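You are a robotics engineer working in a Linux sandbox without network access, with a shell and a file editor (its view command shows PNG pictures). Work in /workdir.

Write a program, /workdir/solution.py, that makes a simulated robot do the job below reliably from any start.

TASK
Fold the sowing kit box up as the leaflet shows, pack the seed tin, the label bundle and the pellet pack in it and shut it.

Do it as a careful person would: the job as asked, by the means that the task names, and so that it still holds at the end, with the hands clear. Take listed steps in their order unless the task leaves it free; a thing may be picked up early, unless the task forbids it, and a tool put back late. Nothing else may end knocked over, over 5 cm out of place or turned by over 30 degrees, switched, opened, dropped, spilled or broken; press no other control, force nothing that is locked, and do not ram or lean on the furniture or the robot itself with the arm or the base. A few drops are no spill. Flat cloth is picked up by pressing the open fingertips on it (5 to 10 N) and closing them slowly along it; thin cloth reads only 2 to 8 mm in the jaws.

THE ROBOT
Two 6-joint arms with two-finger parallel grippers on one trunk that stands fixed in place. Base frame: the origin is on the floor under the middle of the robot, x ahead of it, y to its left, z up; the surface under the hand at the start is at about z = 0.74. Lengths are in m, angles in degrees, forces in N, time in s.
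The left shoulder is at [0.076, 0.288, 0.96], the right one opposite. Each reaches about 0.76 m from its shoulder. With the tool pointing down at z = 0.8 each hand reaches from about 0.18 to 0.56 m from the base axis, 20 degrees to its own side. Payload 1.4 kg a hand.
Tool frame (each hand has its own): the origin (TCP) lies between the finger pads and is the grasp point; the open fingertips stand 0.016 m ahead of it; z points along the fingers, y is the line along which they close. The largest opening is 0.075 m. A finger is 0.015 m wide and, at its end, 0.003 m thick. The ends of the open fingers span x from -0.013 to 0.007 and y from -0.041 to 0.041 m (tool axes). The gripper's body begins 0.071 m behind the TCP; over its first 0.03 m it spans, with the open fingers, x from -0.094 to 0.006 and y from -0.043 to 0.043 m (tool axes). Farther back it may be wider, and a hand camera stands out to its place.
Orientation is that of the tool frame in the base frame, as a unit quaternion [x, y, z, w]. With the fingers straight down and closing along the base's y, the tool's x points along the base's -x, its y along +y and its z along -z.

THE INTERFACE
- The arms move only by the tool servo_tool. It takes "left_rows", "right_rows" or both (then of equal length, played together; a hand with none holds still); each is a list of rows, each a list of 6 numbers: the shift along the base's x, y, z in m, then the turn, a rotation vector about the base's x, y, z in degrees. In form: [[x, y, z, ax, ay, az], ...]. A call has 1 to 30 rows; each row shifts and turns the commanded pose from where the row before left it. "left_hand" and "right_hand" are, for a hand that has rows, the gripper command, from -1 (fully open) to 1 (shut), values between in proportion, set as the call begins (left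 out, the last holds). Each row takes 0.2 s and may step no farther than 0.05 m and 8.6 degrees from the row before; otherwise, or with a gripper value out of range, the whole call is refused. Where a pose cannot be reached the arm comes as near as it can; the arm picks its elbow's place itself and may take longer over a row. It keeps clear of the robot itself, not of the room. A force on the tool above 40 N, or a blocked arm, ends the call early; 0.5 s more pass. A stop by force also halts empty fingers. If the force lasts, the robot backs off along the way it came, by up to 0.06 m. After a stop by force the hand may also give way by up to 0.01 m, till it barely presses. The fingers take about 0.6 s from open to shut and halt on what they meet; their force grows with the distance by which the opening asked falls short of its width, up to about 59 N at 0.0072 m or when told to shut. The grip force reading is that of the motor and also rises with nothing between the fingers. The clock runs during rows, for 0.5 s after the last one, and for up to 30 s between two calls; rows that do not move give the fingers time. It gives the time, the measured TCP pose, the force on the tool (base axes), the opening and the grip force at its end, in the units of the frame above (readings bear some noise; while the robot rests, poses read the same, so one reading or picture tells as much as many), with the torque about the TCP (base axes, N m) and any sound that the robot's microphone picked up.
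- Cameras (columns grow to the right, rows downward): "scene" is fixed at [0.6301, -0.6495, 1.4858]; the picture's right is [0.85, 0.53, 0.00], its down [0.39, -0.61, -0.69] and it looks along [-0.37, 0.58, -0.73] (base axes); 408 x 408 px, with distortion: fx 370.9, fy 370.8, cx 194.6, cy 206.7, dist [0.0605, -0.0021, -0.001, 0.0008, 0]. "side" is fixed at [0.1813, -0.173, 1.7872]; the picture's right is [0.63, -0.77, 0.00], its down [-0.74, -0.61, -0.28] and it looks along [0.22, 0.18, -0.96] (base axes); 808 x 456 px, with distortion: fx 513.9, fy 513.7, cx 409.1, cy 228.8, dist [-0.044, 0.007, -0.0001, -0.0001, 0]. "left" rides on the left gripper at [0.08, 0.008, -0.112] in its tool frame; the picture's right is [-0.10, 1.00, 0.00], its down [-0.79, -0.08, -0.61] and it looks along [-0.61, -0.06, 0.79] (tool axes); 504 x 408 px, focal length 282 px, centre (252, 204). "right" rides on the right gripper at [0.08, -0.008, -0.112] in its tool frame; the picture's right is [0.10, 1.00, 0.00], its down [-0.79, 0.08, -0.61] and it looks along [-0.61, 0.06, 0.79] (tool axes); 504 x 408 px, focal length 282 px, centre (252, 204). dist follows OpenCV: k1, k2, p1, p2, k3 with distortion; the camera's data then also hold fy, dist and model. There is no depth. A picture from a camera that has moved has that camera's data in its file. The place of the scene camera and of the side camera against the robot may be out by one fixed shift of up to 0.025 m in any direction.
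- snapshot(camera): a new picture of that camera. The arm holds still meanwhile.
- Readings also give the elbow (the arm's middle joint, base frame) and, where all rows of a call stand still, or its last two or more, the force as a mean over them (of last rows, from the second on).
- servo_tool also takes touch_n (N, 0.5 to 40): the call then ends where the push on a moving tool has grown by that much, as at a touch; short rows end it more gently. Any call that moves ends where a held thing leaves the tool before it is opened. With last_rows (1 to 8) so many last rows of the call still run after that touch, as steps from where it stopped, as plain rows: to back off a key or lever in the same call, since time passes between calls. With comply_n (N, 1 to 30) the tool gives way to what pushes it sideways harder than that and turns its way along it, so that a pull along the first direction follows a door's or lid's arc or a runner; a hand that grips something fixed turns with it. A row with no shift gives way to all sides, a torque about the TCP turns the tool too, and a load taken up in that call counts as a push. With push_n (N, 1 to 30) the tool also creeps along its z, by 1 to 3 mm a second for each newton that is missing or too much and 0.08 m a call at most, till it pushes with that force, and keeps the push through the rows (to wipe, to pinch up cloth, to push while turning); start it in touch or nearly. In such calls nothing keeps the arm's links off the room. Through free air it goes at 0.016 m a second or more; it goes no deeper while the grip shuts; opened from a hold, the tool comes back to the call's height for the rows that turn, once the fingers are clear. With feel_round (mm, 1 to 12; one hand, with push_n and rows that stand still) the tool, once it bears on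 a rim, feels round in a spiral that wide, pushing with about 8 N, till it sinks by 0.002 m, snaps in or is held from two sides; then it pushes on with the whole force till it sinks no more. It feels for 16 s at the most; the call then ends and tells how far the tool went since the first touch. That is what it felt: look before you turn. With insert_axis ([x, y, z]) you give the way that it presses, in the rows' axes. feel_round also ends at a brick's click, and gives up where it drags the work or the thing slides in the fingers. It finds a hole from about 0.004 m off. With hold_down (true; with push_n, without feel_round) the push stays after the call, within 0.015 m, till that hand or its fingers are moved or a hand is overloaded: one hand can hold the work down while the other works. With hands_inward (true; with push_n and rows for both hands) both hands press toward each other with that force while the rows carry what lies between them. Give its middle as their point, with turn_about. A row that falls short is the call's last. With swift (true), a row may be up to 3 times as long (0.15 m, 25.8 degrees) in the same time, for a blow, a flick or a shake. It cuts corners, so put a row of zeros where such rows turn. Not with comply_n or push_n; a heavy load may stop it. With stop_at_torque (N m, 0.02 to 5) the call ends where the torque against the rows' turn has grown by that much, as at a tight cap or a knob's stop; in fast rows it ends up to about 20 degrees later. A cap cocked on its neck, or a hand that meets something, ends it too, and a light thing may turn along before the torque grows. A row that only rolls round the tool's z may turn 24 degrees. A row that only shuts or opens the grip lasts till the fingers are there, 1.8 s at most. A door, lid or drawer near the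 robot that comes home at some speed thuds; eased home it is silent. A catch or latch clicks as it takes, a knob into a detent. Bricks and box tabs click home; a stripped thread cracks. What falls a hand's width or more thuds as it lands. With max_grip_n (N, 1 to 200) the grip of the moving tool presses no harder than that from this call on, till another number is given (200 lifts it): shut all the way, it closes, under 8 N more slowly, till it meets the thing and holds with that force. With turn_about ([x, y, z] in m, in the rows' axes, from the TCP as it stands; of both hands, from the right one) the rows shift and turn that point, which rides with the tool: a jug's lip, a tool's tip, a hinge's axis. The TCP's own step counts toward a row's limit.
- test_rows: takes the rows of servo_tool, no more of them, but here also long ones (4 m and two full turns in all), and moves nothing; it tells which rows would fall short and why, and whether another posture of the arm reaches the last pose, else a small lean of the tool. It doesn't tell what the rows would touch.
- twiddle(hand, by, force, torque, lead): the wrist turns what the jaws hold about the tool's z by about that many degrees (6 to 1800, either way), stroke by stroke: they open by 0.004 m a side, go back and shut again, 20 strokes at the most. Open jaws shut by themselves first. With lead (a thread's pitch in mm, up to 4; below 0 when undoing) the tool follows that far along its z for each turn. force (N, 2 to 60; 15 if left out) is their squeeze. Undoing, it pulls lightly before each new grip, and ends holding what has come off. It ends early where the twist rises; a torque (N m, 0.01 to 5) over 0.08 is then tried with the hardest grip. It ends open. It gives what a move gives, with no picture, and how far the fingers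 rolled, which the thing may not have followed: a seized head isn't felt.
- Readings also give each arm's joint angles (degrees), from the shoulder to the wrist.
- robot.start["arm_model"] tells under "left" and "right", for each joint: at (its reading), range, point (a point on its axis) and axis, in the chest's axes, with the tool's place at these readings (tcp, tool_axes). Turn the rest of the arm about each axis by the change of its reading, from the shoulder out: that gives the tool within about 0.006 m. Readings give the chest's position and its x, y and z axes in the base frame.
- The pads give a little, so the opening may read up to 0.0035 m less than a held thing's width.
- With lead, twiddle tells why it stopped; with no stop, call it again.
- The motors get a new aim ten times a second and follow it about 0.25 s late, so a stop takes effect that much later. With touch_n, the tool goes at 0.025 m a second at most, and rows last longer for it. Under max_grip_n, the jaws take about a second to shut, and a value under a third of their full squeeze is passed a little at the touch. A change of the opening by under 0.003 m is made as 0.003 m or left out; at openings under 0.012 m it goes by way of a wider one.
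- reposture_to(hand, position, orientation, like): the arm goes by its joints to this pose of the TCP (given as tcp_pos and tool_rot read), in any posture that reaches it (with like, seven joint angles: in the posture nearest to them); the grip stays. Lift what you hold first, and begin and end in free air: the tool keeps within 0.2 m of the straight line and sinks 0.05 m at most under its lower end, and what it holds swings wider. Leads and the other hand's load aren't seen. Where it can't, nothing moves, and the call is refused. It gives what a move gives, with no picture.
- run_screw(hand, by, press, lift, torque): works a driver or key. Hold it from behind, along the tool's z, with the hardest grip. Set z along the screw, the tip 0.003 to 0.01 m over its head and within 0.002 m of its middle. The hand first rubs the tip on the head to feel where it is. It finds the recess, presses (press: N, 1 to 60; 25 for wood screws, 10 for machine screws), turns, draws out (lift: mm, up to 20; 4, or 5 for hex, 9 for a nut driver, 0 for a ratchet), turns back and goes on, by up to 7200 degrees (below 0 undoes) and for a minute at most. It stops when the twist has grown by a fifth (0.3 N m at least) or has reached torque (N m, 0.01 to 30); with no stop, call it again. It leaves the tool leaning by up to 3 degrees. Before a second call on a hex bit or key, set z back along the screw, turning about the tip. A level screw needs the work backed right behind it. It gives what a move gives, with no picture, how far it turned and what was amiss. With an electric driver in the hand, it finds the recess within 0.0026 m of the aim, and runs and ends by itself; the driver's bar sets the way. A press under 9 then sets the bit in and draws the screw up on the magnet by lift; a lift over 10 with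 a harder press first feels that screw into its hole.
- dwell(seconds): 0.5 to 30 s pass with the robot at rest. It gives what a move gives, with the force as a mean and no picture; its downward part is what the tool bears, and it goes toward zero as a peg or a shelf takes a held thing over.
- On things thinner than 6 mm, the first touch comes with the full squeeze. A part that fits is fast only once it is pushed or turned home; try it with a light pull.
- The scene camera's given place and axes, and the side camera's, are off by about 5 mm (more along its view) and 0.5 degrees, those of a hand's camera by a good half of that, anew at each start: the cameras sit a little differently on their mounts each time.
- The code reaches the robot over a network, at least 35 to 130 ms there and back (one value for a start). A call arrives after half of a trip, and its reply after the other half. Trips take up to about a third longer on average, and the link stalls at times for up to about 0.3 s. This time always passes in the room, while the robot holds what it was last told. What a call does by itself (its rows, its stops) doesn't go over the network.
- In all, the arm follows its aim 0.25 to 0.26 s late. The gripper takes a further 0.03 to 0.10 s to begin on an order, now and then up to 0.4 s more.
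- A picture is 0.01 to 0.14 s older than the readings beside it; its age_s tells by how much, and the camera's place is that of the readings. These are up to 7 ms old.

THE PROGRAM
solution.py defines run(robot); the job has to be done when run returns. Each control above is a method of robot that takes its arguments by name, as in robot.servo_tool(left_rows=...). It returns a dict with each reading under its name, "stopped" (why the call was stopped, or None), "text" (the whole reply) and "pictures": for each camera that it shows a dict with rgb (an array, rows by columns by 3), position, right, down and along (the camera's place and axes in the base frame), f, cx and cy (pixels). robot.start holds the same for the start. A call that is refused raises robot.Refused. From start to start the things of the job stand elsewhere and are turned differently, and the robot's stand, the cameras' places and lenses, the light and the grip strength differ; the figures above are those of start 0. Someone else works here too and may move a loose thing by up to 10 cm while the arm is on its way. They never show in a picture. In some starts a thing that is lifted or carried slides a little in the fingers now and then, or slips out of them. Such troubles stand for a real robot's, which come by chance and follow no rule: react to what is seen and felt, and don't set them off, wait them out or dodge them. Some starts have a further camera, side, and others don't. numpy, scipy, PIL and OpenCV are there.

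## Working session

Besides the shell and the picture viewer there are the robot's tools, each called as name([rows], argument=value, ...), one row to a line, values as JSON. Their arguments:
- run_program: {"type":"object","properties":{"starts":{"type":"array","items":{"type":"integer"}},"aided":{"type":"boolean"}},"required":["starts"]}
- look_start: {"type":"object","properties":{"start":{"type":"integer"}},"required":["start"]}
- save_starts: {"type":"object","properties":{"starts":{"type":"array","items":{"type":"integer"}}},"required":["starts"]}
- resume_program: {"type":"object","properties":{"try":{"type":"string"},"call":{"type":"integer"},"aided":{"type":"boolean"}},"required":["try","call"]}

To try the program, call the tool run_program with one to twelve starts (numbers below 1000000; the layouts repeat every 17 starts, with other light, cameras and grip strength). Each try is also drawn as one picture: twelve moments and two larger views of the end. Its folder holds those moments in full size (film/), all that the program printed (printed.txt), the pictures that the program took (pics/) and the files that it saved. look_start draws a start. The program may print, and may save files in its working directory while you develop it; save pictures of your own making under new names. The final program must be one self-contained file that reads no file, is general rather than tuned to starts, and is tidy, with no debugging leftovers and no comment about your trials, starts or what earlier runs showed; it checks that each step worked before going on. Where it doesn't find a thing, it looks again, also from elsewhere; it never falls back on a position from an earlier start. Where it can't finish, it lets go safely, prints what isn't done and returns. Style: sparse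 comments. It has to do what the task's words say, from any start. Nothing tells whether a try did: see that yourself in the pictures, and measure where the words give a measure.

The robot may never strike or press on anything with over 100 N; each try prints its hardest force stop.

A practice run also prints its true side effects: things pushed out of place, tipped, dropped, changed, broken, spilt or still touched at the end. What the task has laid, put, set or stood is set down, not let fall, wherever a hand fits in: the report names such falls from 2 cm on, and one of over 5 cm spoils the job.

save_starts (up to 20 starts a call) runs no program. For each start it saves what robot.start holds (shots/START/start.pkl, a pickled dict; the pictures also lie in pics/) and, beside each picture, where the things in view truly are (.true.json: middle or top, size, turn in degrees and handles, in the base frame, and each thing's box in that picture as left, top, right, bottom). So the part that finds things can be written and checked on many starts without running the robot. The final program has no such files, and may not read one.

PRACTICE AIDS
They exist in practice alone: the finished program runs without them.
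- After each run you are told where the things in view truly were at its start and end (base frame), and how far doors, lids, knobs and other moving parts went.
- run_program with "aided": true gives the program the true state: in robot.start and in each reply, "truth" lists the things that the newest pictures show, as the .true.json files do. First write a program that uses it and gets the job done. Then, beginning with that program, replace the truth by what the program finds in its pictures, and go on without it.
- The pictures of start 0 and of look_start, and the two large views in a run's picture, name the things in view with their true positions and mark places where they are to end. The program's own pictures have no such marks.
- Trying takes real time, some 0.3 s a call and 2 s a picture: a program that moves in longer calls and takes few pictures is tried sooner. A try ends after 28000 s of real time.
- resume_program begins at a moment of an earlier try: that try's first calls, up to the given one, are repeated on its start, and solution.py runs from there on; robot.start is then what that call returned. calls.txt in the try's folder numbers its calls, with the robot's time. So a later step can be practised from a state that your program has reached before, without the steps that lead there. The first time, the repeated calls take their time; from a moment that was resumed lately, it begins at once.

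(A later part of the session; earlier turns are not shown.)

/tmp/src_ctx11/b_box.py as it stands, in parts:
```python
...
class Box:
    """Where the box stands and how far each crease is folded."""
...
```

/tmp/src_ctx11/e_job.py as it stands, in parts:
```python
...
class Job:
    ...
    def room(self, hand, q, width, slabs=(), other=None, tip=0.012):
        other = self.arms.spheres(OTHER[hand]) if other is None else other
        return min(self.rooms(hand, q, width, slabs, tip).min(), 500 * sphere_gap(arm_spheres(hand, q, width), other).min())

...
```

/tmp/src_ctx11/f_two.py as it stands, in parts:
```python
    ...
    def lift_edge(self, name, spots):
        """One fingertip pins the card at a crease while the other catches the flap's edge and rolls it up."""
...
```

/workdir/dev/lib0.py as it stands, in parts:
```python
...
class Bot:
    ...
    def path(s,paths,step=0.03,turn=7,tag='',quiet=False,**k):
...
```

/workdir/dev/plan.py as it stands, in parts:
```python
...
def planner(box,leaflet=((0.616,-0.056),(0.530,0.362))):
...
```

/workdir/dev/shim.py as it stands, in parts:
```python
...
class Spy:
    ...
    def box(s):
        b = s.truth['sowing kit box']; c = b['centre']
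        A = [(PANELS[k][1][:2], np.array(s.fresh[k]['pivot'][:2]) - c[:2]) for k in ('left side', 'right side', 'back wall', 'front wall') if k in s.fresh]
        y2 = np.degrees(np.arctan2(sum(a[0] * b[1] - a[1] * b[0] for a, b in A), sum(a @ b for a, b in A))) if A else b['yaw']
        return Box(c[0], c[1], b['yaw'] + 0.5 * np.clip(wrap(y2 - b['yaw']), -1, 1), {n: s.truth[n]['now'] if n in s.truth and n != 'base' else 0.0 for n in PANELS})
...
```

```bash
cd /workdir && cat dev/feas.py dev/plan.py | head -80; cat src/i_look.py; cat mk
```

```text
import sys;sys.path.insert(0,'dev')
from plan import *
import re
def S(s):
    m=re.search(r'score (-?[\d.]+)',s); return ' NO' if 'NO' in s else (f'{float(m.group(1)):3.0f}' if m else s.split('lift')[-1].split()[-5][:1]+''.join(s.split()[-6:-4]))
def ops(b):
    sides=b.but(left_side=88,right_side=88,inner_wall=16,left_front_ear=-22,left_back_ear=-22,right_front_ear=-22,right_back_ear=-22)
    ears=sides.but(left_front_ear=80,right_front_ear=80,left_back_ear=80,right_back_ear=80)
    tray=b.but(**TRAY);inner=[(0,0.04),(0.03,0.04),(-0.03,0.04),(0,0.1)];H=[(0,-0.015),(0,-0.03),(0,0),(0.02,-0.02),(-0.02,-0.02)]
    o={}
    for n,s in (('left',-1),('right',1)):
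        o['l'+n[0]]=b,'lift_edge',n+' side',[0,0.03,-0.03]
        o['S'+n[0]]=b.bent({n+' side':18,'right side':88} if s<0 else {n+' side':18,'left side':88}),'fold_over',n+' side',168,[0,0.03,-0.03],[(s*x,y) for y in (0.03,-0.03,0.06,-0.06,0.1,-0.1) for x in (-0.01,-0.04)]
    o['li']=sides.but(inner_wall=0),'lift_edge','inner wall',[0,0.02,-0.02]
    for n in ('left','right'):
        o['F'+n[0]]=sides,'fold_ear',n+' front ear',155,[(0,0.06),(0,0.1),(0,0.15),(0,0.2)]
        o['B'+n[0]]=sides,'fold_ear',n+' back ear',155,[(0,-0.1),(0,-0.15)]
        o['r'+n[0]]=ears.bent({n+' side':78}),'right_side',n+' side',inner+[(0,0.15),(0,-0.1)]
    o['up']=ears,'raise_front',inner
    o['ro']=ears.but(front_wall=45,wall_top=5,inner_wall=22),'roll_front',inner
    for n,s in (('left',-1),('right',1)):
        o['w'+n[0]]=tray,'lift_edge',n+' lid wing',[-s*0.013,s*0.012]
        o['W'+n[0]]=tray.bent({n+' lid wing':18}),'fold_over',n+' lid wing',176,[-s*0.013,s*0.012],[(s*x,y) for y in (0.135,0.16,0.11) for x in (-0.06,-0.035,0)]
    o['lf']=tray,'lift_edge','lid flap',[0,0.02,-0.02]
    wings=tray.but(left_lid_wing=100,right_lid_wing=100)
    o['FL']=wings.but(lid_flap=18),'fold_over','lid flap',120,[0,0.03,-0.03],[(0,0.14),(0,0.16),(0,0.11)]
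    o['li2']=wings.but(lid_flap=60),'lift_lid',H
    o['rb']=wings.but(lid_flap=60,back_wall=7,lid=14),'raise_back',H
    return o
def row(pose,keys=None,leaflet=((0.75,0.0),(0.75,0.42))):
    out=[]
    for k,(b,fn,*a) in ops(Box(*pose)).items():
        if keys and k not in keys: continue
        s=attempt(b,fn,*a,leaflet=leaflet)
        m=re.search(r'score (-?[\d.]+)',s);w=re.search(r'lift .* (left|right) (-?1) (-?\d+) (\d+)',s)
        out.append(k+':'+('--' if 'NO' in s else f'{float(m.group(1)):.0f}' if m else f'{w.group(1)[0]}{w.group(3)}/{w.group(4)}'))
    return ' '.join(out)
if __name__=='__main__':
    import cProfile,pstats
    p=cProfile.Profile();p.enable();print(row((0.4,0.09,10)));p.disable();pstats.Stats(p).sort_stats('tottime').print_stats(8)
"""Offline planning helpers: exec the sources with a fake robot."""
import glob,pickle,sys,time
import numpy as np
G={'__name__':'sol','MOCK':True,'STATE_BYTES':None}
src=''.join(open(f).read() for f in sorted(glob.glob('/workdir/src/*.py')))+open('/workdir/dev/shim.py').read()
exec(compile(src,'src','exec'),G);globals().update({k:v for k,v in G.items() if not k.startswith('__')})
LOG=[]
G['say']=lambda *a:LOG.append(' '.join(map(str,a)))
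class Planned(Exception): pass
def planner(box,leaflet=((0.616,-0.056),(0.530,0.362))):
    class R: start=pickle.load(open('/workdir/shots/0/start.pkl','rb'))
    job=Job(R());job.box=box;job.leaflet=Leaflet(vec(*leaflet[0],TABLE),vec(*leaflet[1],TABLE))
    def stop(*a,**k): raise Planned
    job.take_hold=job.let_go=stop
    pair=job.pair
    def spy(*a,**k):
        r=pair(*a,**k);LOG.append(f'score {r[2]:.1f}');return r
    job.pair=spy
    return job
def attempt(box,fn,*a,**k):
    LOG.clear();job=planner(box,**k);t=time.time()
    try: getattr(job,fn)(*a)
    except Planned: pass
    except Trouble as e: LOG.append('NO')
    return ' '.join(LOG)+f' ({time.time()-t:.1f}s)'
TRAY=dict(left_side=89,right_side=89,left_front_ear=90,right_front_ear=90,left_back_ear=85,right_back_ear=85,front_wall=90,wall_top=88,inner_wall=92)
def why(box,fn,*a):
    job=planner(box)
    def pair(works,spots,states,press,push,what):
        for w in sorted(works,key=lambda w:w[1]-worth(w[0]))[:8]: print('  work room %.1f cost %.1f'%w[:2],[x for x in w[6] if np.ndim(x)==0])
        for h in HANDS:
            f=job.stances(h,spots,states,press);print('  stances',h,len(f),[(round(x[0],1),fmt(box.local(x[2][1])*1e3,0),fmt(-x[2][2][:,2]@box.axes,2)) for x in f[:3]])
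            ws=sorted([w for w in works if w[2]!=h],key=lambda w:w[1]-worth(w[0]))[:4]
            for w in ws:
                if f:
                    g=sphere_gap(arm_spheres(w[2],w[3],w[5])[:,None],arm_spheres(h,vec(*[x[1] for x in f]),0)[None]);i=np.argmax(g.min(0));print('     gaps',fmt(g[:,i]*1e3,0))
        raise Planned
    job.pair=pair
    try: getattr(job,fn)(*a)
    except Planned: pass

    def view(self, hand, target, azimuth, elevation, distance, heading=0, width=0):
        """Takes a picture of a place from about this direction."""
        swing, rise, share, spin = grid((0, -15, 15, -30, 30), (0, -8, 8, 16), (1, 0.9, 0.8, 0.7), range(-45, 46, 15))
        frame = leaning(azimuth + swing, 90 - elevation - rise, heading + spin)
        R = frame @ rot(EY, 21)
        q, margin = ik(hand, target - frame[..., 2] * (distance * share)[:, None] - R @ self.eyes.mounts[hand][0], R)
        cost = 0.15 * np.abs(swing) + 0.4 * np.abs(rise) + 40 * (1 - share) + 0.1 * np.abs(spin)
        keywords = dict(width=WIDE, slabs=self.box.slabs(), tip=-0.1)
        q = self.choose([(c, hand, a[None], m + 8 * (m > 6), keywords, a) for c, a, m in zip(cost, q, margin)], 'a viewpoint')
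        self.travel(hand, q, width, rest=2)
        return self.eyes.take(hand)

    def note_items(self, views, names=SIZES):
        """Notes where things are seen, and forgets those in whose place bare table shows."""

        def allowed(place):
            return self.on_table(place) > -0.04 and self.leaflet.gap(np.r_[place, 0][None]) > 0

        for name in names:
            seen = self.eyes.spot(views, name, self.box, allowed)
            if seen:
                self.items[name] = seen
            elif name in self.items and not self.packed(name):
                top = self.items[name].points()[16:]
                if any(sample(v.table.astype('f4'), v.project((top + top.mean(0)) / 2)).mean() > 0.8 for v in views):
                    del self.items[name]

    def survey(self):
        """Finds the blank, the errors of arms and cameras, the table, the leaflet and the things."""
        eyes, views = self.eyes, []
        for hand in HANDS:
            self.park(OTHER[hand])
            y = 0.04 + 0.2 * SIDE[hand]
            first = View(hand, self.arms.robot.start['pictures'][hand], eyes.mounts[hand], WIDE, np.zeros(2, 'f4'))
            views += [self.view(hand, vec(0.44, y, TABLE), 180, 65, 0.45, 0, WIDE), self.view(hand, vec(0.56, y, TABLE), 180, 55, 0.52, 0, WIDE)]
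            eyes.sight_fingers(views[-2:] + [first])
            views += [self.view(hand, vec(0.4, y + d, TABLE), 180, 82, 0.4, heading) for d, heading in ((0.08, 80), (-0.08, -80))]
        for view in views:
            eyes.place(view)
        self.box, score = eyes.locate(views[::4] + views[2::4], self.box, (0.16, 0.3), 180, 0.02)
        say('locate', round(score, 2))
        self.park('left')
        views.append(self.view('right', self.box.world(vec(0, 0.02, 0)), -110, 55, 0.42, 45))
        self.box = eyes.calibrate(views[:4] + views[:3:-1], self.box)
        self.table = find_table(views, self.box)
        self.leaflet = find_leaflet(views) or self.leaflet
        self.note_items(views)
        self.home = self.homes()[0]

    def homes(self):
        """Poses in which both hands get at all of the box, and no flap ends just at the table's edge."""
        yaw, y = (0, -0.04) if abs(self.box.yaw) < 90 else (180, 0.06)
        xs = np.arange(0.1, 0.45, 0.002)
        near = xs[np.argmax(self.on_table(np.c_[xs, 0 * xs + y]) > 0)]
        x = max(near + 0.15, 0.385) if near < 0.28 else max(near + 0.1, 0.385)
        return [Box(x + dx, y + dy, yaw + turn) for dx, dy, turn in ((0, 0, 0), (0, 0.03, 0), (-0.012, -0.02, 0), (0, 0, 10), (0, 0, -10))]

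    def calibrate(self):
        """Refines the errors of arms and cameras where the work is done."""
        views = []
        for hand in HANDS:
            self.park(OTHER[hand])
            middle = self.box.world(vec(0, 0.06, 0)) + 0.08 * SIDE[hand] * EY
            for azimuth, elevation, distance, heading in ((180, 70, 0.38, 0), (100, 55, 0.3, -70), (-110, 65, 0.3, 70), (150, 80, 0.27, 0)):
                views.append(self.view(hand, middle, SIDE[hand] * azimuth, elevation, distance, SIDE[hand] * heading))
        self.box, self.calibrated = self.eyes.calibrate(views, self.box), True

    def look(self, changed=(), loose=()):
        """Finds the box, these creases and the things anew."""
        self.let_go()
        self.taken = None
        names = list(changed) + list(loose) or list(PANELS)
        corners = np.vstack([self.box.corners(n) for c in names for n in family(c)])
        target = (corners.min(0) + corners.max(0)) / 2
        views = []
        for hand in sorted(HANDS, key=lambda h: self.arms.pose(h)[0][2]):
            views.append(self.view(hand, target, 125 * SIDE[hand], 52, 0.4))
        self.box = self.eyes.track(views, self.box, list(changed), list(loose))
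        self.note_items(views)

    def search(self, name):
        """Looks all over the table for a thing."""
        for hand, x, y, heading in (('right', 0.5, -0.2, 0), ('right', 0.4, -0.25, 80), ('right', 0.62, -0.15, -40), ('right', 0.35, -0.1, -80),
                                    ('left', 0.45, 0.2, 0), ('left', 0.4, 0.35, 80), ('left', 0.55, 0.05, -60)):
            self.park(OTHER[hand])
            self.note_items([self.view(hand, vec(x, y, TABLE), 180, 90 - 70 * (x - 0.2), 0.45, heading)])
            if name in self.items:
                return
#!/bin/bash
# mk 'python options' [start] [run call]
export OMP_NUM_THREADS=1 OPENBLAS_NUM_THREADS=1
cd /workdir; python - "$3" "$4" > /tmp/state.py <<'P'
import sys,glob,pickle
b=None
if sys.argv[1]:
    f=open(glob.glob(f'runs/{sys.argv[1]}*/states.pkl')[0],'rb')
    try:
        while True:
            d=pickle.load(f)
            if d['n']==int(sys.argv[2]): b=pickle.dumps(d)
    except EOFError: pass
    assert b
print('\nSTATE_BYTES =',repr(b))
P
cat src/*.py /tmp/state.py dev/shim.py > solution.py
if [ -f "$1" ]; then cat "$1" >> solution.py; else echo "$1" >> solution.py; fi
if [ "$2" != "-" ]; then python dev/dry.py ${2:-0}; else python -m py_compile solution.py; fi
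```

```bash
cd /workdir && cat dev/shim.py; cat src/b_box.py
```

```text
import pickle, time
from PIL import Image
np.set_printoptions(precision=4, suppress=True, linewidth=170)
OFF0 = {'left': np.array([-0.6, -0.09, 0.01, -0.27, 2.12, -2.8]), 'right': np.array([0.29, 0.12, 0.14, 0.64, -1.96, -2.59])}
_f = None
MOCK = globals().get('MOCK', False)
STATE = pickle.loads(STATE_BYTES) if STATE_BYTES else None
def say(*a):
    global _f
    if _f is None: _f = open('out.txt', 'w')
    print(*a, file=_f, flush=True)
def fmt(v, n=1): return '[' + ' '.join(f'{x:.{n}f}' for x in v) + ']'
SHORT = {n: ''.join(w[0] for w in n.split()).upper() for n in PANELS}
class Spy:
    def __init__(s, robot):
        s.robot = robot; s.start = robot.start; s.Refused = robot.Refused; s.n = 0; s.truth = {}; s.fresh = {}; s.job = None; s.log = []; s.last = robot.start; s.verbose = True; s.note(robot.start); s.prev = ''
        s.aim = {h: (np.array(s.start[h + '_tcp_pos']), Rot.from_quat(s.start[h + '_tool_rot']).as_matrix()) for h in HANDS}; s.states = {}
        if STATE: s.n = STATE['n']; s.aim = dict(STATE['aim']); s.truth = {**STATE['truth'], **s.truth}
    def keep(s):
        j = s.job
        s.pics = pickle.dumps({h: {k: v for k, v in s.start['pictures'][h].items() if k != 'rgb'} for h in HANDS})
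        pickle.dump(dict(n=s.n, aim=dict(s.aim), truth=dict(s.truth), holder=j.holder, held_at=j.held_at, pictures=s.pics, job=plain(j),
                         reading={k: v for k, v in s.last.items() if k not in ('pictures', 'text', 'truth')}), open('states.pkl', 'ab'))
    def note(s, r):
        t = r.get('truth')
        if t: s.fresh = {x['name'].replace('sowing kit box ', ''): x for x in t}; s.truth.update(s.fresh)
    def box(s):
        b = s.truth['sowing kit box']; c = b['centre']
        A = [(PANELS[k][1][:2], np.array(s.fresh[k]['pivot'][:2]) - c[:2]) for k in ('left side', 'right side', 'back wall', 'front wall') if k in s.fresh]
        y2 = np.degrees(np.arctan2(sum(a[0] * b[1] - a[1] * b[0] for a, b in A), sum(a @ b for a, b in A))) if A else b['yaw']
        return Box(c[0], c[1], b['yaw'] + 0.5 * np.clip(wrap(y2 - b['yaw']), -1, 1), {n: s.truth[n]['now'] if n in s.truth and n != 'base' else 0.0 for n in PANELS})
    def state(s):
        if 'sowing kit box' not in s.truth: return ''
        b = s.box(); t = s.truth['sowing kit box']['tilt']
        return f'box {b.x*1e3:.0f} {b.y*1e3:.0f} {b.yaw:.1f}' + (f' tilt{t}' if t else ''), {SHORT[n]: round(a) for n, a in b.angles.items()}
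    def servo_tool(s, **k):
        r = s.robot.servo_tool(**k); s.n += 1; s.note(r); s.last = r
        for h in HANDS:
            if True:
                p, R = s.aim[h]
                for row in k.get(h + '_rows', []): p = p + row[:3]; R = Rot.from_rotvec(row[3:], degrees=True).as_matrix() @ R
                s.aim[h] = (np.array(r[h + '_tcp_pos']), Rot.from_quat(r[h + '_tool_rot']).as_matrix()) if r['stopped'] else (p, R)
        s.keep()
        odd = [f'{k}: {str(v)[:90]}' for k, v in r.items() if k not in s.start and 'joints allow' not in k and 'mean force' not in k and 'so far' not in k]
        if s.verbose or odd:
            o = f'#{s.n}'; st = s.state()
            for h in HANDS:
                if h + '_rows' in k and s.job:
                    a = s.job.arms; a.reading = r; b = s.box() if st else s.job.box
                    o += f" {h[0].upper()}{fmt(b.local(a.point(h, NOSE)) * 1e3, 0) if b else ''} w{r[h + '_width'] * 1e3:.0f} f{fmt(-np.array(r[h + '_force']) @ (b.axes if b else np.eye(3)), 0)}"
            if st:
                if s.prev:
                    o += ' ' + ' '.join(f'{n}={a}' for n, a in st[1].items() if a != s.prev[1][n]) + (' ' + st[0] if st[0] != s.prev[0] else '')
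                s.prev = st
            if any('would meet' in x for x in odd):
                a = s.job.arms; P = {}
                for h in HANDS:
                    p, R = a.aim[h]
                    for row in k.get(h + '_rows', []): p = p + row[:3]; R = Rot.from_rotvec(row[3:], degrees=True).as_matrix() @ R
                    P[h] = arm_spheres(h, ik(h, p, R, NOMINAL)[0], a.width(h))
                odd.append(f'GAP {sphere_gap(*P.values()):.3f} trunk {min(trunk_gap(x) for x in P.values()):.3f}')
            say(o, *odd)
        return r
    def reposture_to(s, hand, position, orientation):
        r = s.robot.reposture_to(hand=hand, position=position, orientation=orientation); s.n += 1; s.note(r); s.last = r
        s.aim[hand] = np.array(position), Rot.from_quat(orientation).as_matrix(); s.keep()
        say(f'#{s.n} reposture', hand, fmt((np.array(r[hand + '_tcp_pos']) - position) * 1e3), r['stopped']); return r
    def snapshot(s, camera):
        r = s.robot.snapshot(camera=camera); s.n += 1; s.note(r); s.shot = r; s.keep(); return r
    def photo(s, camera, name):
        r = s.snapshot(camera); Image.fromarray(r['pictures'][camera]['rgb']).save(name + '.png')
        s.log.append((camera, name, {k: v for k, v in {**s.last, **r}.items() if k != 'text'})); pickle.dump(s.log, open('log.pkl', 'wb'))
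    def summary(s):
        st = s.state(); say('==', st[0], ' '.join(f'{n}={a}' for n, a in st[1].items() if a))
PEAK = None
def TRUTH(j, name):
    t = j.spy.truth
    return round(t[name]['now'] + (t['wall top']['now'] if name == 'inner wall' else 0), 1) if name in t else '?'
OPT = dict(trust=True, until=None, verbose=True)
def plain(j):
    e = j.eyes
    return dict(box=(j.box.x, j.box.y, j.box.yaw, dict(j.box.angles)), home=j.home and (j.home.x, j.home.y, j.home.yaw), table=j.table,
                leaflet=(j.leaflet.middle - j.leaflet.half * j.leaflet.axes[:, 1], j.leaflet.middle + j.leaflet.half * j.leaflet.axes[:, 1]),
                items={n: (i.place, i.yaw) for n, i in j.items.items()}, flags=(j.seated, j.calibrated), 
                eyes=(e.rig, e.known, e.certainty, dict(e.tints), e.mounts), adrift=dict(j.arms.adrift))
def restore(j, d):
    j.box = Box(*d['box']); j.home = d['home'] and Box(*d['home']); j.table = d['table']; j.leaflet = Leaflet(*d['leaflet'])
    j.items = {n: Item(n, *v) for n, v in d['items'].items()}; j.seated, j.calibrated = d['flags']
    e = j.eyes; j.arms.adrift = dict(d['adrift'])
    if len(d['eyes'][0]) == 24:
        e.tints, e.mounts = d['eyes'][3:]; e.rig = e.known = np.concatenate([np.r_[r[:6], np.zeros(5), r[6:]] for r in d['eyes'][0].reshape(2, 12)])
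    else: e.rig, e.known, e.certainty, e.tints, e.mounts = d['eyes']
    if j.home: MEASURED.update(e.builds())
def record(kind, **k):
    pickle.dump(dict(kind=kind, **k), open('rec.pkl', 'ab'))
class Stop(Exception): pass
class DevJob(Job):
    def __init__(j, robot):
        j.spy = spy = Spy(robot); spy.verbose = OPT['verbose']; j.shots = []; j.seen = {}
        if STATE and 'left' not in spy.start.get('pictures', {}) or STATE: spy.start = {**spy.start, 'pictures': pickle.loads(STATE['pictures'])}
        Job.__init__(j, spy); spy.job = j
        if MOCK: robot.job = j
        take = j.eyes.take
        def taking(hand):
            v = take(hand); r = spy.shot; p = dict(r['pictures'][hand]); p['rgb'] = cv2.imencode('.png', np.asarray(p['rgb']))[1].tobytes()
            j.shots.append((hand, p, j.arms.width(hand))); j.seen.update(spy.fresh if r.get('truth') else {}); return v
        j.eyes.take = taking
        if STATE: restore(j, STATE['job']); j.arms.aim = dict(STATE['aim']); j.holder = STATE['holder']; j.held_at = STATE['held_at']
    def noted(j, kind, fn, *a, **extra):
        j.shots, j.seen = [], {}; before = plain(j); t = time.process_time()
        try: return fn(j, *a)
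        finally:
            record(kind, n=j.spy.n, doing=j.doing, before=before, after=plain(j), shots=j.shots, truth=dict(j.spy.truth), seen=list(j.seen), **extra)
            b = j.box; o = f'{kind.upper()} #{j.spy.n} t{j.spy.last["t"]:.0f} cpu{time.process_time() - t:.1f} box {b.x*1e3:.0f} {b.y*1e3:.0f} {b.yaw:.1f}'
            if 'sowing kit box' in j.spy.truth:
                T = j.spy.box(); o += f' err {(b.x-T.x)*1e3:.1f} {(b.y-T.y)*1e3:.1f} {wrap(b.yaw-T.yaw):.1f}'
                o += ' ' + ' '.join(f"{SHORT[n]}={T.angles[n]:.0f}" + ('' if n in j.seen else '?') + (f'({b.angles[n]-T.angles[n]:+.0f})' if abs(b.angles[n]-T.angles[n]) > 1.5 else '') for n in PANELS if max(abs(T.angles[n]), abs(b.angles[n])) > 1.5)
                for n, i in j.items.items():
                    if n in j.seen and (kind != 'look' or np.linalg.norm(i.place[:2] - j.seen[n]['centre'][:2]) > 0.006): o += f" {n[-6:]}{fmt((i.place[:2] - j.seen[n]['centre'][:2]) * 1e3, 0)}" + ('' if i.round else f"{wrap(i.yaw - j.seen[n]['yaw'], 180):.0f}")
                if OPT['trust'] and kind == 'look' and not MOCK: j.box = (T if np.hypot(b.x - T.x, b.y - T.y) > 0.007 or abs(wrap(b.yaw - T.yaw)) > 2 else b).bent({n: T.angles[n] if n in j.seen else b.angles[n] for n in PANELS})
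            else: o += ' ' + ' '.join(f'{SHORT[n]}={a:.0f}' for n, a in b.angles.items() if abs(a) > 1.5)
            say(o, *[f'MISSING {n}' for n in SIZES if n not in j.items]); j.spy.keep()
    def survey(j):
        if STATE: return
        j.noted('survey', Job.survey); d = plain(j)
        xs = np.arange(0.1, 0.45, 0.002); ys = np.arange(-0.7, 0, 0.002)
        say('  leaflet', *[fmt(p[:2], 3) for p in d['leaflet']], 'near', round(xs[np.argmax(j.on_table(np.c_[xs, 0 * xs]) > 0)], 3), 'right', round(ys[np.argmax(j.on_table(np.c_[0 * ys + 0.42, ys]) > 0)], 3), 'home', fmt(d['home'], 3), 'rig', *[fmt(r[:9]) for r in j.eyes.rig.reshape(2, -1)])
    def calibrate(j):
        j.noted('calibrate', Job.calibrate); say('  rig', *[fmt(r) for r in j.eyes.rig.reshape(2, -1)])
    def look(j, changed=(), loose=()): j.noted('look', Job.look, changed, loose, changed=list(changed), loose=list(loose))
    def look_again(j, hand, item): return j.noted('hover', Job.look_again, hand, item, name=item.name)
    def search(j, name): j.noted('search', Job.search, name, name=name)
    def steps(j):
        for step in Job.steps(j):
            if OPT['until'] and re.search(OPT['until'], step[0]): raise Stop
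            yield step
def run(robot):
    job = DevJob(robot)
    try: job.work(); say('DONE')
    except Stop: say('STOPPED')
    except Trouble as trouble:
        say('FAILED', job.doing, trouble); job.recover()
    except Exception:
        import traceback; say('CRASH', traceback.format_exc())
        if MOCK: raise


CARD = 0.003
CREASE = 1.75
LEAFLET_LEAN = 20.0
LEAFLET_HEIGHT = 0.28
LEAFLET_WIDTH = 0.42
SIZES = {'seed tin': (0.053, 0.053, 0.02), 'label bundle': (0.1, 0.02, 0.018), 'pellet pack': (0.07, 0.045, 0.02)}


def mirrored(half):
    return half + [(-x, y) for x, y in half[::-1]]


def blank_panels():
    """Name -> (parent, middle of the crease, outward direction, outline) of the flat blank."""
    panels = {
        'base': (None, (0, 0), (0, 1), mirrored([(81.5, -76.6), (81.5, 76.5)])),
        'front wall': ('base', (0, -76.6), (0, -1), mirrored([(82.5, -124.7), (82.5, -76.6)])),
        'wall top': ('front wall', (0, -124.7), (0, -1), mirrored([(79.5, -131.5), (79.5, -124.7)])),
        'inner wall': ('wall top', (0, -131.5), (0, -1), mirrored([(76.5, -177.8), (79, -131.5)])),
        'back wall': ('base', (0, 76.5), (0, 1), mirrored([(81.5, 76.5), (81.5, 124.3)])),
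        'lid': ('back wall', (0, 124.3), (0, 1), mirrored([(77, 124.3), (77, 267.6)])),
        'lid flap': ('lid', (0, 267.6), (0, 1), mirrored([(73, 267.6), (61, 310.1)])),
    }
    right = {
        'side': ('base', (81.5, 0), (1, 0), [(81.5, -73.3), (130.3, -73.3), (130.3, 73.3), (81.5, 73.3)]),
        'front ear': ('side', (106.8, -73.3), (0, -1),
                      [(85, -133.2), (118, -133.2), (128.5, -115), (128.5, -73.3), (85, -73.3)]),
        'back ear': ('side', (106.8, 73.3), (0, 1), [(85, 73.3), (128.5, 73.3), (128.5, 110), (118, 130), (85, 130)]),
        'lid wing': ('lid', (77, 198), (1, 0), [(77, 132), (86, 134.5), (95, 141), (104, 151), (112, 163),
                                                (117.7, 176), (117.7, 247), (77, 262.5)]),
    }
    for word, s in (('left', -1), ('right', 1)):
        for name, (parent, crease, out, outline) in right.items():
            panels[f'{word} {name}'] = (f'{word} side' if parent == 'side' else parent, (s * crease[0], crease[1]),
                                        (s * out[0], out[1]), [(s * x, y) for x, y in outline[::s]])
    return {name: (parent, vec(*crease, CARD * 500) / 1000, vec(*out, 0), np.array(outline) / 1000)
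            for name, (parent, crease, out, outline) in panels.items()}


PANELS = blank_panels()
EXTENTS = {name: (np.r_[panel[3].min(0), 0], np.r_[panel[3].max(0), CARD]) for name, panel in PANELS.items()}


def slab_gap(points, slabs, far=0.016):
    """The least distance, up to `far`, from each set of points (..., n, 3) to slabs (axes, origin, low and high corner)."""
    flat = points.reshape(-1, 3)
    least = np.full(len(flat), far)
    bounds = [(R @ (low + high) / 2 + t, np.abs(R) @ (high - low) / 2 + far) for R, t, low, high in slabs]
    near = np.flatnonzero(flat[:, 2] < max((middle[2] + half[2] for middle, half in bounds), default=0))
    x, y, z = flat[near].T.copy()
    for (R, t, low, high), (middle, half) in zip(slabs, bounds):
        i = near[(np.abs(x - middle[0]) < half[0]) & (np.abs(y - middle[1]) < half[1]) & (np.abs(z - middle[2]) < half[2])]
        p = (flat[i] - t) @ R
        least[i] = np.minimum(least[i], np.linalg.norm(np.maximum(np.maximum(low - p, p - high), 0), axis=1))
    return least.reshape(points.shape[:-1]).min(-1)


def raised(states):
    """The slabs of all panels that are off the table in any of these states."""
    return list({np.round(slab[0], 2).tobytes() + slab[2].tobytes(): slab for s in states for slab in s.slabs(s.flat())}.values())


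class Box:
    """Where the box stands and how far each crease is folded."""

    def __init__(self, x, y, yaw, angles=None):
        self.x, self.y, self.yaw = x, y, yaw
        self.angles = dict.fromkeys(PANELS, 0.0) if angles is None else dict(angles)
        self.placed = {}

    def but(self, **angles):
        return Box(self.x, self.y, self.yaw, {**self.angles, **{k.replace('_', ' '): v for k, v in angles.items()}})

    def bent(self, angles):
        return Box(self.x, self.y, self.yaw, {**self.angles, **angles})

    @property
    def axes(self):
        return rot(EZ, self.yaw)

    def world(self, p):
        return np.asarray(p, float) @ self.axes.T + (self.x, self.y, TABLE)

    def local(self, p):
        return (np.asarray(p, float) - (self.x, self.y, TABLE)) @ self.axes

    def frames(self):
        """Name -> (R, t) that take points of the flat blank to where that panel has them."""
        frames = self.placed
        for name, (parent, crease, out, _) in PANELS.items():
            if name in frames:
                break
            if parent is None:
                frames[name] = self.axes, vec(self.x, self.y, TABLE)
            else:
                R, t = frames[parent]
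                fold = rot((out[1], -out[0], 0), self.angles[name])
                frames[name] = R @ fold, t + R @ (crease - fold @ crease)
        return frames

    def slabs(self, skip=()):
        return [(R, t, *EXTENTS[name]) for name, (R, t) in self.frames().items() if name not in skip]

    def flat(self):
        """The panels that lie on the table."""
        return [n for n, (R, t) in self.frames().items() if R[2, 2] > 0.97 and (R @ PANELS[n][1] + t)[2] < TABLE + 0.01]

    def corners(self, name):
        R, t = self.frames()[name]
        outline = PANELS[name][3]
        return np.vstack([np.c_[outline, np.full(len(outline), z)] for z in (0, CARD)]) @ R.T + t

    def hinge(self, name):
        """A point on a crease and the axis about which it folds."""
        _, crease, out, _ = PANELS[name]
        R, t = self.frames()[name]
        return R @ crease + t, R @ np.cross(out, EZ)

    def spring(self, name, angle):
        """The moment that holds a crease at an angle, from where it rests now."""
        _, crease, out, outline = PANELS[name]
        edge = outline[np.abs((outline - crease[:2]) @ out[:2]) < 0.001]
        strain = min(angle - self.angles[name], 17.5 + 0.3 * max(angle, 25))
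        return CREASE * np.ptp(edge, axis=0).max() * np.radians(strain + 6)


def rest_after(angle):
    return float(np.clip(0.62 * (angle - 18), 0, 95))


def reach_of(name):
    _, crease, out, outline = PANELS[name]
    return ((outline - crease[:2]) @ out[:2]).max()


class Item:
    """One of the things to pack, lying flat."""

    def __init__(self, name, place, yaw):
        self.name, self.place, self.yaw = name, np.asarray(place, float), yaw
        self.size, self.round = vec(*SIZES[name]), name == 'seed tin'

    def slab(self):
        half = self.size * (0.5, 0.5, 0)
        return rot(EZ, self.yaw), self.place, -half, self.size - half

    def outline(self, length=1.0):
        """Points round its foot and its top, in its own frame."""
        angles = np.arange(0, 360, 22.5)
        ring = np.c_[cosd(angles), sind(angles)]
        ring = ring if self.round else np.clip(2 * ring, -1, 1) * (length, 1)
        return np.vstack([np.c_[ring / 2, 0 * angles + z] for z in (0, 1)]) * self.size

    def points(self, length=1.0):
        return self.outline(length) @ rot(EZ, self.yaw).T + self.place


class Leaflet:
    """The leaflet's stand, as a board that leans back from the line between its two front feet."""

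    def __init__(self, right, left):
        self.middle, self.half = (right + left) / 2, np.linalg.norm(left - right) / 2
        along = unit(left - right)
        self.axes = np.c_[np.cross(along, EZ), along, EZ]

    def gap(self, spheres):
        x, y, z = np.moveaxis((spheres[..., :3] - self.middle) @ self.axes, -1, 0)
        out = np.stack([z * sind(LEAFLET_LEAN) - x * cosd(LEAFLET_LEAN), np.abs(y) - self.half, z - LEAFLET_HEIGHT], -1)
        return (np.linalg.norm(np.maximum(out, 0), axis=-1) + np.minimum(out.max(-1), 0) - spheres[..., 3]).min(-1)
```

```bash
cd /workdir && cat > dev/l2.py <<'E'
import sys;sys.path.insert(0,'dev')
from plan import *
def show(box,name,spots):
    job=planner(box,((0.75,0.0),(0.75,0.42)))
    def choose(options,what):
        best={}
        for cost,hand,q,margin,kw,val in options:
            key=(abs(val[2]),val[3])
            if key[0]>20: continue
            r=job.room(hand,q,**kw); c=cost-0.25*abs(val[2])-(55-val[3])**2/30
            s=min(margin,r,20)-c
            if key not in best or s>best[key][0]: best[key]=(s,hand[0],margin,r,c)
        print(f'{box.x:.3f} {box.y:.2f} {name:15}',' '.join(f'{k[0]}/{k[1]}:{v[1]} m{v[2]:.0f} r{min(v[3],20):.0f} c{v[4]:.0f} |' for k,v in sorted(best.items()) if k[1]!=55))
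        raise Planned
    job.choose=choose
    try: job.lift_edge(name,spots)
    except Planned: pass
for name,sp in (('left side',[0,.03,-.03]),('right side',[0,.03,-.03]),('inner wall',[0,.02,-.02]),('left lid wing',[.013,-.012]),('right lid wing',[-.013,.012])):
  for x,y in ((0.37,-.04),(0.385,-.04),(0.40,-.04),(0.42,-.04),(0.42,-0.08),(0.42,0)):
    show(Box(x,y,0),name,sp)
E
OMP_NUM_THREADS=1 python dev/l2.py
```

```text
Traceback (most recent call last):
  File "/workdir/dev/l2.py", line 20, in <module>
    show(Box(x,y,0),name,sp)
    ~~~~^^^^^^^^^^^^^^^^^^^^
  File "/workdir/dev/l2.py", line 16, in show
    try: job.lift_edge(name,spots)
         ~~~~~~~~~~~~~^^^^^^^^^^^^
  File "src", line 1345, in lift_edge
  File "src", line 1706, in on_table
TypeError: 'NoneType' object is not subscriptable
```

```bash
cd /workdir && cat src/g_lid.py | head -70; grep -n "def on_table" -A8 src/*.py; grep -n "def find_table" -A32 src/d_eyes.py
```

```text
    def drags(self, hand, spots, states):
        """Ways to lead a fingertip along with a spot of the card while the box moves through these states."""
        R, corner = UPRIGHT, LOWEST
        found = []
        for spot in spots:
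            keep, room, joints = np.arange(len(R)), np.full(len(R), 20.0), np.zeros((len(R), len(states), 6))
            places = vec(*[box.world(vec(*spot, CARD)) for box in states])
            places += SLIP * (places - places.mean(0))
            for k, box in enumerate(states):
                axes = rot(EZ, box.yaw - states[0].yaw) @ R[keep]
                joints[keep, k], margin = ik(hand, places[k] - apply(axes, corner[keep]), axes)
                keep, margin = keep[margin > 6], margin[margin > 6]
                room[keep] = np.minimum.reduce([room[keep], margin - 3, self.rooms(hand, joints[keep, k], 0, raised([box]))])
                keep = keep[room[keep] > 2]
            found += [(worth(room[i]) - 8 * (1 + R[i, 2, 2]), joints[i], places, R[i], corner[i]) for i in keep]
        return sorted(found, key=lambda f: -f[0])[:150]

    def shift(self, goal, spots, press=8):
        """Slides the box toward a pose under a fingertip of each hand. The fingertips slip a little on the way."""
        arms, box = self.arms, self.box
        way = vec(goal.x - box.x, goal.y - box.y, wrap(goal.yaw - box.yaw))
        way /= np.ceil((np.linalg.norm(way[:2]) + 0.002 * abs(way[2])) / 0.13 + 1e-6)
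        states = [Box(*(vec(box.x, box.y, box.yaw) + t * way), box.angles) for t in np.linspace(0, 1, 4)]
        left, right = found = [self.drags(h, spots, states) for h in HANDS]
        if not left or not right:
            raise OutOfReach('no way to slide the box')
        spheres = [arm_spheres(h, vec(*[f[1] for f in fs]), 0) for h, fs in zip(HANDS, found)]
        gaps = np.min([sphere_gap(spheres[0][:, k], spheres[1][:, k]) for k in range(4)], axis=0)
        span = cdist([f[2][0] for f in left], [f[2][0] for f in right])
        score = worth(500 * gaps - 8) + vec(*[f[0] for f in left])[:, None] + [f[0] for f in right] + 60 * np.minimum(span, 0.2)
        score[span < 0.09] = -np.inf
        if score.max() == -np.inf:
            raise OutOfReach('no way to slide the box')
        chosen = {h: fs[i][2:] for h, fs, i in zip(HANDS, found, np.unravel_index(np.argmax(score), score.shape))}
        say('shift', round(score.max(), 1), fmt(way * (1e3, 1e3, 1), 0), *[f'{h} {fmt(box.local(c[0][0]) * 1e3, 0)} {fmt(-c[1][:, 2], 2)}' for h, c in chosen.items()])
        for hand in HANDS:
            self.park(hand)
        turns, paths, ends = rot(EZ, np.linspace(0, way[2], 4)), {}, {}
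        for hand, (places, R, corner) in chosen.items():
            self.hold(hand, places[0], R, corner, press)
            places = places + (self.held_at - places[0]) * (1, 1, 0)
            heading = unit(np.gradient(places, axis=0) + 1e-9)
            paths[hand] = solve(hand, places, turns @ R, corner, press * (0.35 * heading - EZ))
            ends[hand] = places[-1] + 0.002 * heading[-1]
        arms.run(paths, step=0.013)
        for _ in range(3):
            short = {h: (ends[h] - arms.point(h, corner)) * (1, 1, 0) for h, (_, _, corner) in chosen.items()}
            if max(map(np.linalg.norm, short.values())) < 0.004:
                break
            arms.run({h: [moved(h, arms.aimed(h), short[h])] for h in HANDS})
        self.box, self.holder = states[-1], None
        places = {h: np.r_[arms.point(h, corner)[:2], TABLE + CARD] for h, (_, _, corner) in chosen.items()}
        arms.run({h: [solve(h, places[h] + z * EZ, turns[-1] @ R, corner) for z in (0, 0.02, 0.07)] for h, (_, R, corner) in chosen.items()}, step=0.02)

    def nose_works(self, outward, places, forces, states, skip, tilts, hands=HANDS):
        """The ways to lead shut fingers along places with the hand leant outward."""
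        swing, tilt, spin = grid((-30, -15, 0, 15, 30), tilts, range(0, 360, 30))
        R, works = self.box.axes @ leaning(outward + swing, tilt, spin), []
        for hand in hands:
            q, margin = ik(hand, places[:, None] - R @ NOSE, R)
            for i in np.flatnonzero(margin.min(0) > 4):
                aims = solve(hand, places, R[i], NOSE, forces)
                room = min(min(self.rooms(hand, a, 0, s.slabs(skip)) for a, s in zip(q[:, i], states)), margin[:, i].min(), joint_room(aims).min() + 4, 20)
                cost = 0.1 * abs(swing[i]) + 0.3 * abs(tilt[i] - tilts[0]) + 5 * max(-R[i, 2, 0], 0)
                works.append((room, cost, hand, q[:, i], aims, 0, (hand, R[i], q[:, i])))
        return works

    def on_panel(self, states, name, ys):
        return vec(*[s.frames()[name][0] @ (0, y, 0) + s.frames()[name][1] for s, y in zip(states, ys)])
src/h_items.py:137:    def on_table(self, points):
src/h_items.py-138-        """How far inside the table's edge each point lies."""
src/h_items.py-139-        return -(points[..., :2] @ self.table[:, :2].T + self.table[:, 2]).max(-1)
src/h_items.py-140-
src/h_items.py-141-    def in_the_way(self, item):
src/h_items.py-142-        return cdist(item.points()[:, :2], self.workspace()[:, :2]).min() < 0.012
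src/h_items.py-143-
src/h_items.py-144-    def put_aside(self, name):
src/h_items.py-145-        item, workspace, goals = self.items[name], self.workspace()[:, :2], []
361:def find_table(views, box):
362-    """Half-planes that bound the part of the table top that was seen."""
363-    cells, layers = plan_view(views)
364-    votes = sum(2.0 * table - seen for table, _, _, seen in layers)
365-    top = cv2.morphologyEx((votes > 0).astype('u1'), cv2.MORPH_OPEN, np.ones((5, 5)))
366-    top |= slab_gap(cells[..., None, :], box.slabs()) < 0.012
367-    _, labels, stats, _ = cv2.connectedComponentsWithStats(top)
368-    inside = (labels == 1 + np.argmax(stats[1:, 4])) & (votes > 0)
369-    return ConvexHull(cells[inside][:, :2]).equations
370-
371-
372-def find_leaflet(views):
373-    """The leaflet's foot is the nearest long line along which the table gives way to white paper."""
374-    cells, layers = plan_view(views)
375-    foot = np.any([table[:-5] & table[1:-4] & ~table[2:-3] & white[4:-1] & white[5:] for table, _, white, _ in layers], axis=0)
376-    points, lines = cells[2:-3][foot], []
377-    for angle in np.arange(-40, 40.5, 1):
378-        across, along = (points @ rot(EZ, angle))[:, :2].T
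379-        for offset in np.arange(0.35, 0.9, 0.003):
380-            on = np.unique(np.round(along[np.abs(across - offset) < 0.005] / 0.004)) * 0.004
381-            run = max(np.split(on, np.flatnonzero(np.diff(on) > 0.05) + 1), key=len)
382-            if len(run) > 30:
383-                ends = vec((offset, run[0], TABLE), (offset, max(run[-1], run[0] + LEAFLET_WIDTH), TABLE)) @ rot(EZ, angle).T
384-                lines.append((len(run), ends))
385-    if lines:
386-        nearest = min(ends[:, 0].mean() for _, ends in lines)
387-        return Leaflet(*max((line for line in lines if line[1][:, 0].mean() < nearest + 0.06), key=lambda line: line[0])[1])
```

```bash
cd /workdir && sed -i 's/    def stop(\*a,\*\*k): raise Planned/    job.table=np.array([[-1,0,edge],[1,0,-1.],[0,1,-1],[0,-1,-1]])\n&/; s/def planner(box,leaflet=((0.616,-0.056),(0.530,0.362))):/def planner(box,leaflet=((0.616,-0.056),(0.530,0.362)),edge=0.15):/' dev/plan.py && OMP_NUM_THREADS=1 python dev/l2.py; cat src/a_kin.py | sed -n 1,110p
```

```text
0.370 -0.04 left side       0/42:r m0 r16 c0 | 10/42:r m-3 r16 c-0 | 10/48:r m-3 r16 c-0 | 20/42:l m-3 r16 c3 | 20/48:l m-3 r16 c3 |
0.385 -0.04 left side       0/42:r m3 r20 c1 | 10/42:r m3 r20 c-0 | 20/42:l m4 r20 c3 | 20/48:r m0 r19 c0 |
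0.400 -0.04 left side       10/42:r m7 r20 c1 | 20/42:r m8 r20 c1 | 20/48:r m5 r19 c1 |
0.420 -0.04 left side       10/42:r m2 r20 c1 | 20/42:r m11 r20 c2 |
0.420 -0.08 left side       10/42:r m5 r20 c1 | 20/42:r m11 r20 c1 | 20/48:r m6 r9 c4 |
0.420 0.00 left side       20/42:l m9 r20 c3 |
0.370 -0.04 right side      0/42:r m10 r20 c1 | 0/48:r m10 r20 c1 | 10/42:r m20 r20 c1 | 10/48:r m20 r20 c1 | 20/42:r m24 r20 c-0 | 20/48:r m24 r19 c-0 |
0.385 -0.04 right side      0/42:r m4 r20 c1 | 0/48:r m4 r20 c1 | 10/42:r m13 r20 c1 | 10/48:r m13 r20 c1 | 20/42:r m23 r20 c1 | 20/48:r m23 r19 c1 |
0.400 -0.04 right side      0/42:r m4 r20 c1 | 0/48:r m4 r20 c1 | 10/42:r m7 r20 c1 | 10/48:r m7 r15 c1 | 20/42:r m17 r20 c1 | 20/48:r m17 r19 c1 |
0.420 -0.04 right side      0/42:r m5 r20 c1 | 0/48:r m5 r20 c1 | 10/42:r m8 r20 c2 | 10/48:r m8 r15 c2 | 20/42:r m11 r13 c5 | 20/48:r m7 r19 c1 |
0.420 -0.08 right side      0/42:r m10 r20 c1 | 0/48:r m10 r20 c1 | 10/42:r m13 r20 c1 | 10/48:r m13 r15 c1 | 20/42:r m14 r20 c1 | 20/48:r m14 r19 c1 |
0.420 0.00 right side      10/42:l m4 r20 c4 | 10/48:l m4 r15 c4 | 20/42:l m7 r13 c6 | 20/48:l m7 r9 c6 |
0.370 -0.04 inner wall      0/42:r m20 r20 c1 | 0/48:r m13 r20 c1 | 10/42:r m31 r20 c-0 | 10/48:r m23 r20 c-0 | 20/42:r m22 r20 c1 | 20/48:r m22 r19 c1 |
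0.385 -0.04 inner wall      0/42:r m19 r20 c1 | 0/48:r m11 r20 c1 | 10/42:r m29 r20 c-0 | 10/48:r m21 r20 c-0 | 20/42:r m19 r20 c-0 | 20/48:r m19 r19 c-0 |
0.400 -0.04 inner wall      0/42:r m17 r20 c1 | 0/48:r m9 r20 c1 | 10/42:r m28 r20 c-0 | 10/48:r m20 r20 c-0 | 20/42:r m27 r20 c-0 | 20/48:r m27 r19 c-0 |
0.420 -0.04 inner wall      0/42:r m14 r20 c1 | 0/48:r m5 r20 c1 | 10/42:r m26 r20 c-0 | 10/48:r m20 r20 c1 | 20/42:r m37 r20 c-0 | 20/48:r m35 r19 c-0 |
0.420 -0.08 inner wall      0/42:r m22 r20 c1 | 0/48:r m15 r20 c1 | 10/42:r m35 r20 c-0 | 10/48:r m28 r20 c-0 | 20/42:r m36 r20 c-0 | 20/48:r m36 r19 c-0 |
0.420 0.00 inner wall      0/42:r m4 r20 c1 | 10/42:r m19 r20 c1 | 10/48:r m9 r20 c1 | 20/42:r m28 r20 c1 | 20/48:r m25 r19 c1 |
0.370 -0.04 left lid wing   0/42:l m3 r20 c0 | 0/48:l m3 r20 c0 | 10/42:l m7 r20 c-0 | 10/48:l m-1 r19 c-0 | 20/42:l m5 r13 c-0 | 20/48:l m-5 r9 c-0 |
0.385 -0.04 left lid wing   0/42:l m9 r20 c0 | 0/48:l m2 r20 c0 | 10/42:l m7 r20 c-0 | 10/48:l m5 r20 c-0 | 20/42:l m2 r13 c-0 | 20/48:l m2 r9 c-0 |
0.400 -0.04 left lid wing   0/42:l m8 r20 c0 | 0/48:l m3 r20 c0 | 10/42:l m11 r20 c-0 | 10/48:l m7 r15 c-0 | 20/42:l m9 r13 c-0 | 20/48:l m9 r9 c-0 |
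0.420 -0.04 left lid wing   0/42:l m7 r20 c0 | 10/42:l m11 r20 c-0 | 10/48:l m3 r15 c-0 | 20/42:l m15 r13 c-0 | 20/48:l m7 r9 c-0 |
0.420 -0.08 left lid wing   10/42:l m6 r20 c0 | 10/48:l m2 r15 c0 | 20/42:l m12 r13 c1 | 20/48:l m8 r9 c1 |
0.420 0.00 left lid wing   0/42:l m8 r20 c0 | 10/42:l m11 r20 c-0 | 10/48:l m2 r15 c-0 | 20/42:l m13 r13 c-0 | 20/48:l m6 r9 c1 |
0.370 -0.04 right lid wing  0/42:l m36 r20 c0 | 0/48:l m36 r20 c0 | 10/42:l m38 r20 c-0 | 10/48:l m34 r20 c-0 | 20/42:l m34 r20 c-0 | 20/48:l m29 r19 c-0 |
0.385 -0.04 right lid wing  0/42:l m30 r20 c0 | 0/48:l m30 r20 c0 | 10/42:l m36 r20 c-0 | 10/48:l m36 r20 c-0 | 20/42:l m37 r20 c-0 | 20/48:l m33 r19 c-0 |
0.400 -0.04 right lid wing  0/42:l m23 r20 c0 | 0/48:l m23 r20 c0 | 10/42:l m29 r20 c-0 | 10/48:l m29 r20 c-0 | 20/42:l m35 r20 c-0 | 20/48:l m35 r19 c-0 |
0.420 -0.04 right lid wing  0/42:l m17 r20 c0 | 0/48:l m17 r20 c0 | 10/42:l m20 r20 c-0 | 10/48:l m20 r20 c-0 | 20/42:l m25 r20 c-0 | 20/48:l m25 r19 c-0 |
0.420 -0.08 right lid wing  0/42:l m12 r20 c0 | 0/48:l m12 r20 c0 | 10/42:l m15 r20 c-0 | 10/48:l m15 r15 c-0 | 20/42:l m21 r20 c-0 | 20/48:l m21 r19 c-0 |
0.420 0.00 right lid wing  0/42:l m22 r20 c0 | 0/48:l m22 r20 c0 | 10/42:l m24 r20 c-0 | 10/48:l m24 r20 c-0 | 20/42:l m28 r20 c-0 | 20/48:l m28 r19 c-0 |
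import collections
import contextlib
import functools
import itertools
import re

import cv2
import numpy as np
from scipy.spatial import ConvexHull
from scipy.spatial.distance import cdist
from scipy.spatial.transform import Rotation as Rot

HANDS = ('left', 'right')
SIDE = {'left': 1, 'right': -1}
OTHER = {'left': 'right', 'right': 'left'}
EX, EY, EZ = np.eye(3)
DOWN = np.diag([-1.0, 1.0, -1.0])
TABLE = 0.74
TIP = 0.016
WIDE = 0.075
WRIST = np.array([0.044, 0.0, 0.1663])
LIMITS = np.array([[-148, 148], [-88, 118], [2, 175], [-88, 88], [-88, 88], [-118, 118]])
STIFFNESS = np.array([80.0, 80.0, 80.0, 10.0, 10.0, 10.0])

# An arm's build: the place and axes of its shoulder, and what its joints truly are where they read zero.
NOMINAL = {hand: (np.array([0.06, 0.3 * SIDE[hand], 0.96]), np.eye(3), np.zeros(6)) for hand in HANDS}
MEASURED = dict(NOMINAL)


def vec(*v):
    return np.array(v, float)


def unit(v):
    v = np.asarray(v, float)
    return v / np.linalg.norm(v, axis=-1, keepdims=True)


def sind(a):
    return np.sin(np.radians(a))


def cosd(a):
    return np.cos(np.radians(a))


def wrap(a, period=360):
    return (a + period / 2) % period - period / 2


def grid(*values):
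    return np.array(list(itertools.product(*values)), float).T


def rot(axis, deg):
    x, y, z = axis
    k = np.array([[0, -z, y], [z, 0, -x], [-y, x, 0]], float)
    a = np.asarray(deg, float)[..., None, None]
    return np.eye(3) + sind(a) * k + (1 - cosd(a)) * (k @ k)


def rotvec(R):
    return Rot.from_matrix(R).as_rotvec(degrees=True)


def apply(R, v):
    return (R @ np.asarray(v, float)[..., None])[..., 0]


def shoulder(hand):
    return MEASURED[hand][0]


def chain(hand, q, builds=MEASURED):
    """Tool position and axes, joint points and joint axes for joint readings q (..., 6)."""
    p, R, zeros = builds[hand]
    q = q + zeros
    p = np.broadcast_to(p, q.shape[:-1] + (3,))
    points, axes = [], []
    links = ((EZ, 0, (0.02, 0, 0)), (EY, 0, (0, 0, 0.264)), (EY, -90, (0.245, 0, 0.06)),
             (EY, -90, (0, 0, -0.074)), (EX, 0, (0, 0, 0)), (EZ, 0, DOWN @ WRIST))
    for i, (axis, zero, link) in enumerate(links):
        R = R @ rot(axis, q[..., i] + zero)
        points.append(p)
        axes.append(R @ axis)
        p = p + R @ np.array(link, float)
    return p, R @ DOWN, np.stack(points, -2), np.stack(axes, -2)


def fk(hand, q, builds=MEASURED):
    return chain(hand, q, builds)[:2]


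def ik(hand, p, R, builds=MEASURED):
    """Joint readings for a tool pose, and how far (degrees) they stay from their limits."""
    origin, axes, zeros = builds[hand]
    w = (p - R @ WRIST - origin) @ axes
    turn = np.degrees(np.arctan2(w[..., 1], w[..., 0]))
    M = rot(EZ, -turn) @ axes.T @ R @ DOWN
    pitch = np.degrees(np.arctan2(M[..., 0, 2], M[..., 2, 2]))
    lean = np.degrees(np.arcsin(np.clip(-M[..., 1, 2], -1, 1)))
    roll = np.degrees(np.arctan2(M[..., 1, 0], M[..., 1, 1]))
    r = np.hypot(w[..., 0], w[..., 1]) - 0.02 + 0.074 * sind(pitch)
    z = w[..., 2] + 0.074 * cosd(pitch)
    upper, fore, d = 0.264, np.hypot(0.245, 0.06), np.hypot(r, z)
    bend = np.arccos(np.clip((d * d - upper ** 2 - fore ** 2) / (2 * upper * fore), -1, 1))
    lift = np.degrees(np.arctan2(r, z) - np.arctan2(fore * np.sin(bend), upper + fore * np.cos(bend)))
    elbow = np.degrees(bend + np.arctan2(0.06, 0.245))
    q = np.stack([turn, lift, elbow, pitch + 180 - lift - elbow, lean, roll], -1) - zeros
    return q, np.minimum(joint_room(q), (upper + fore - d) * 500)
```

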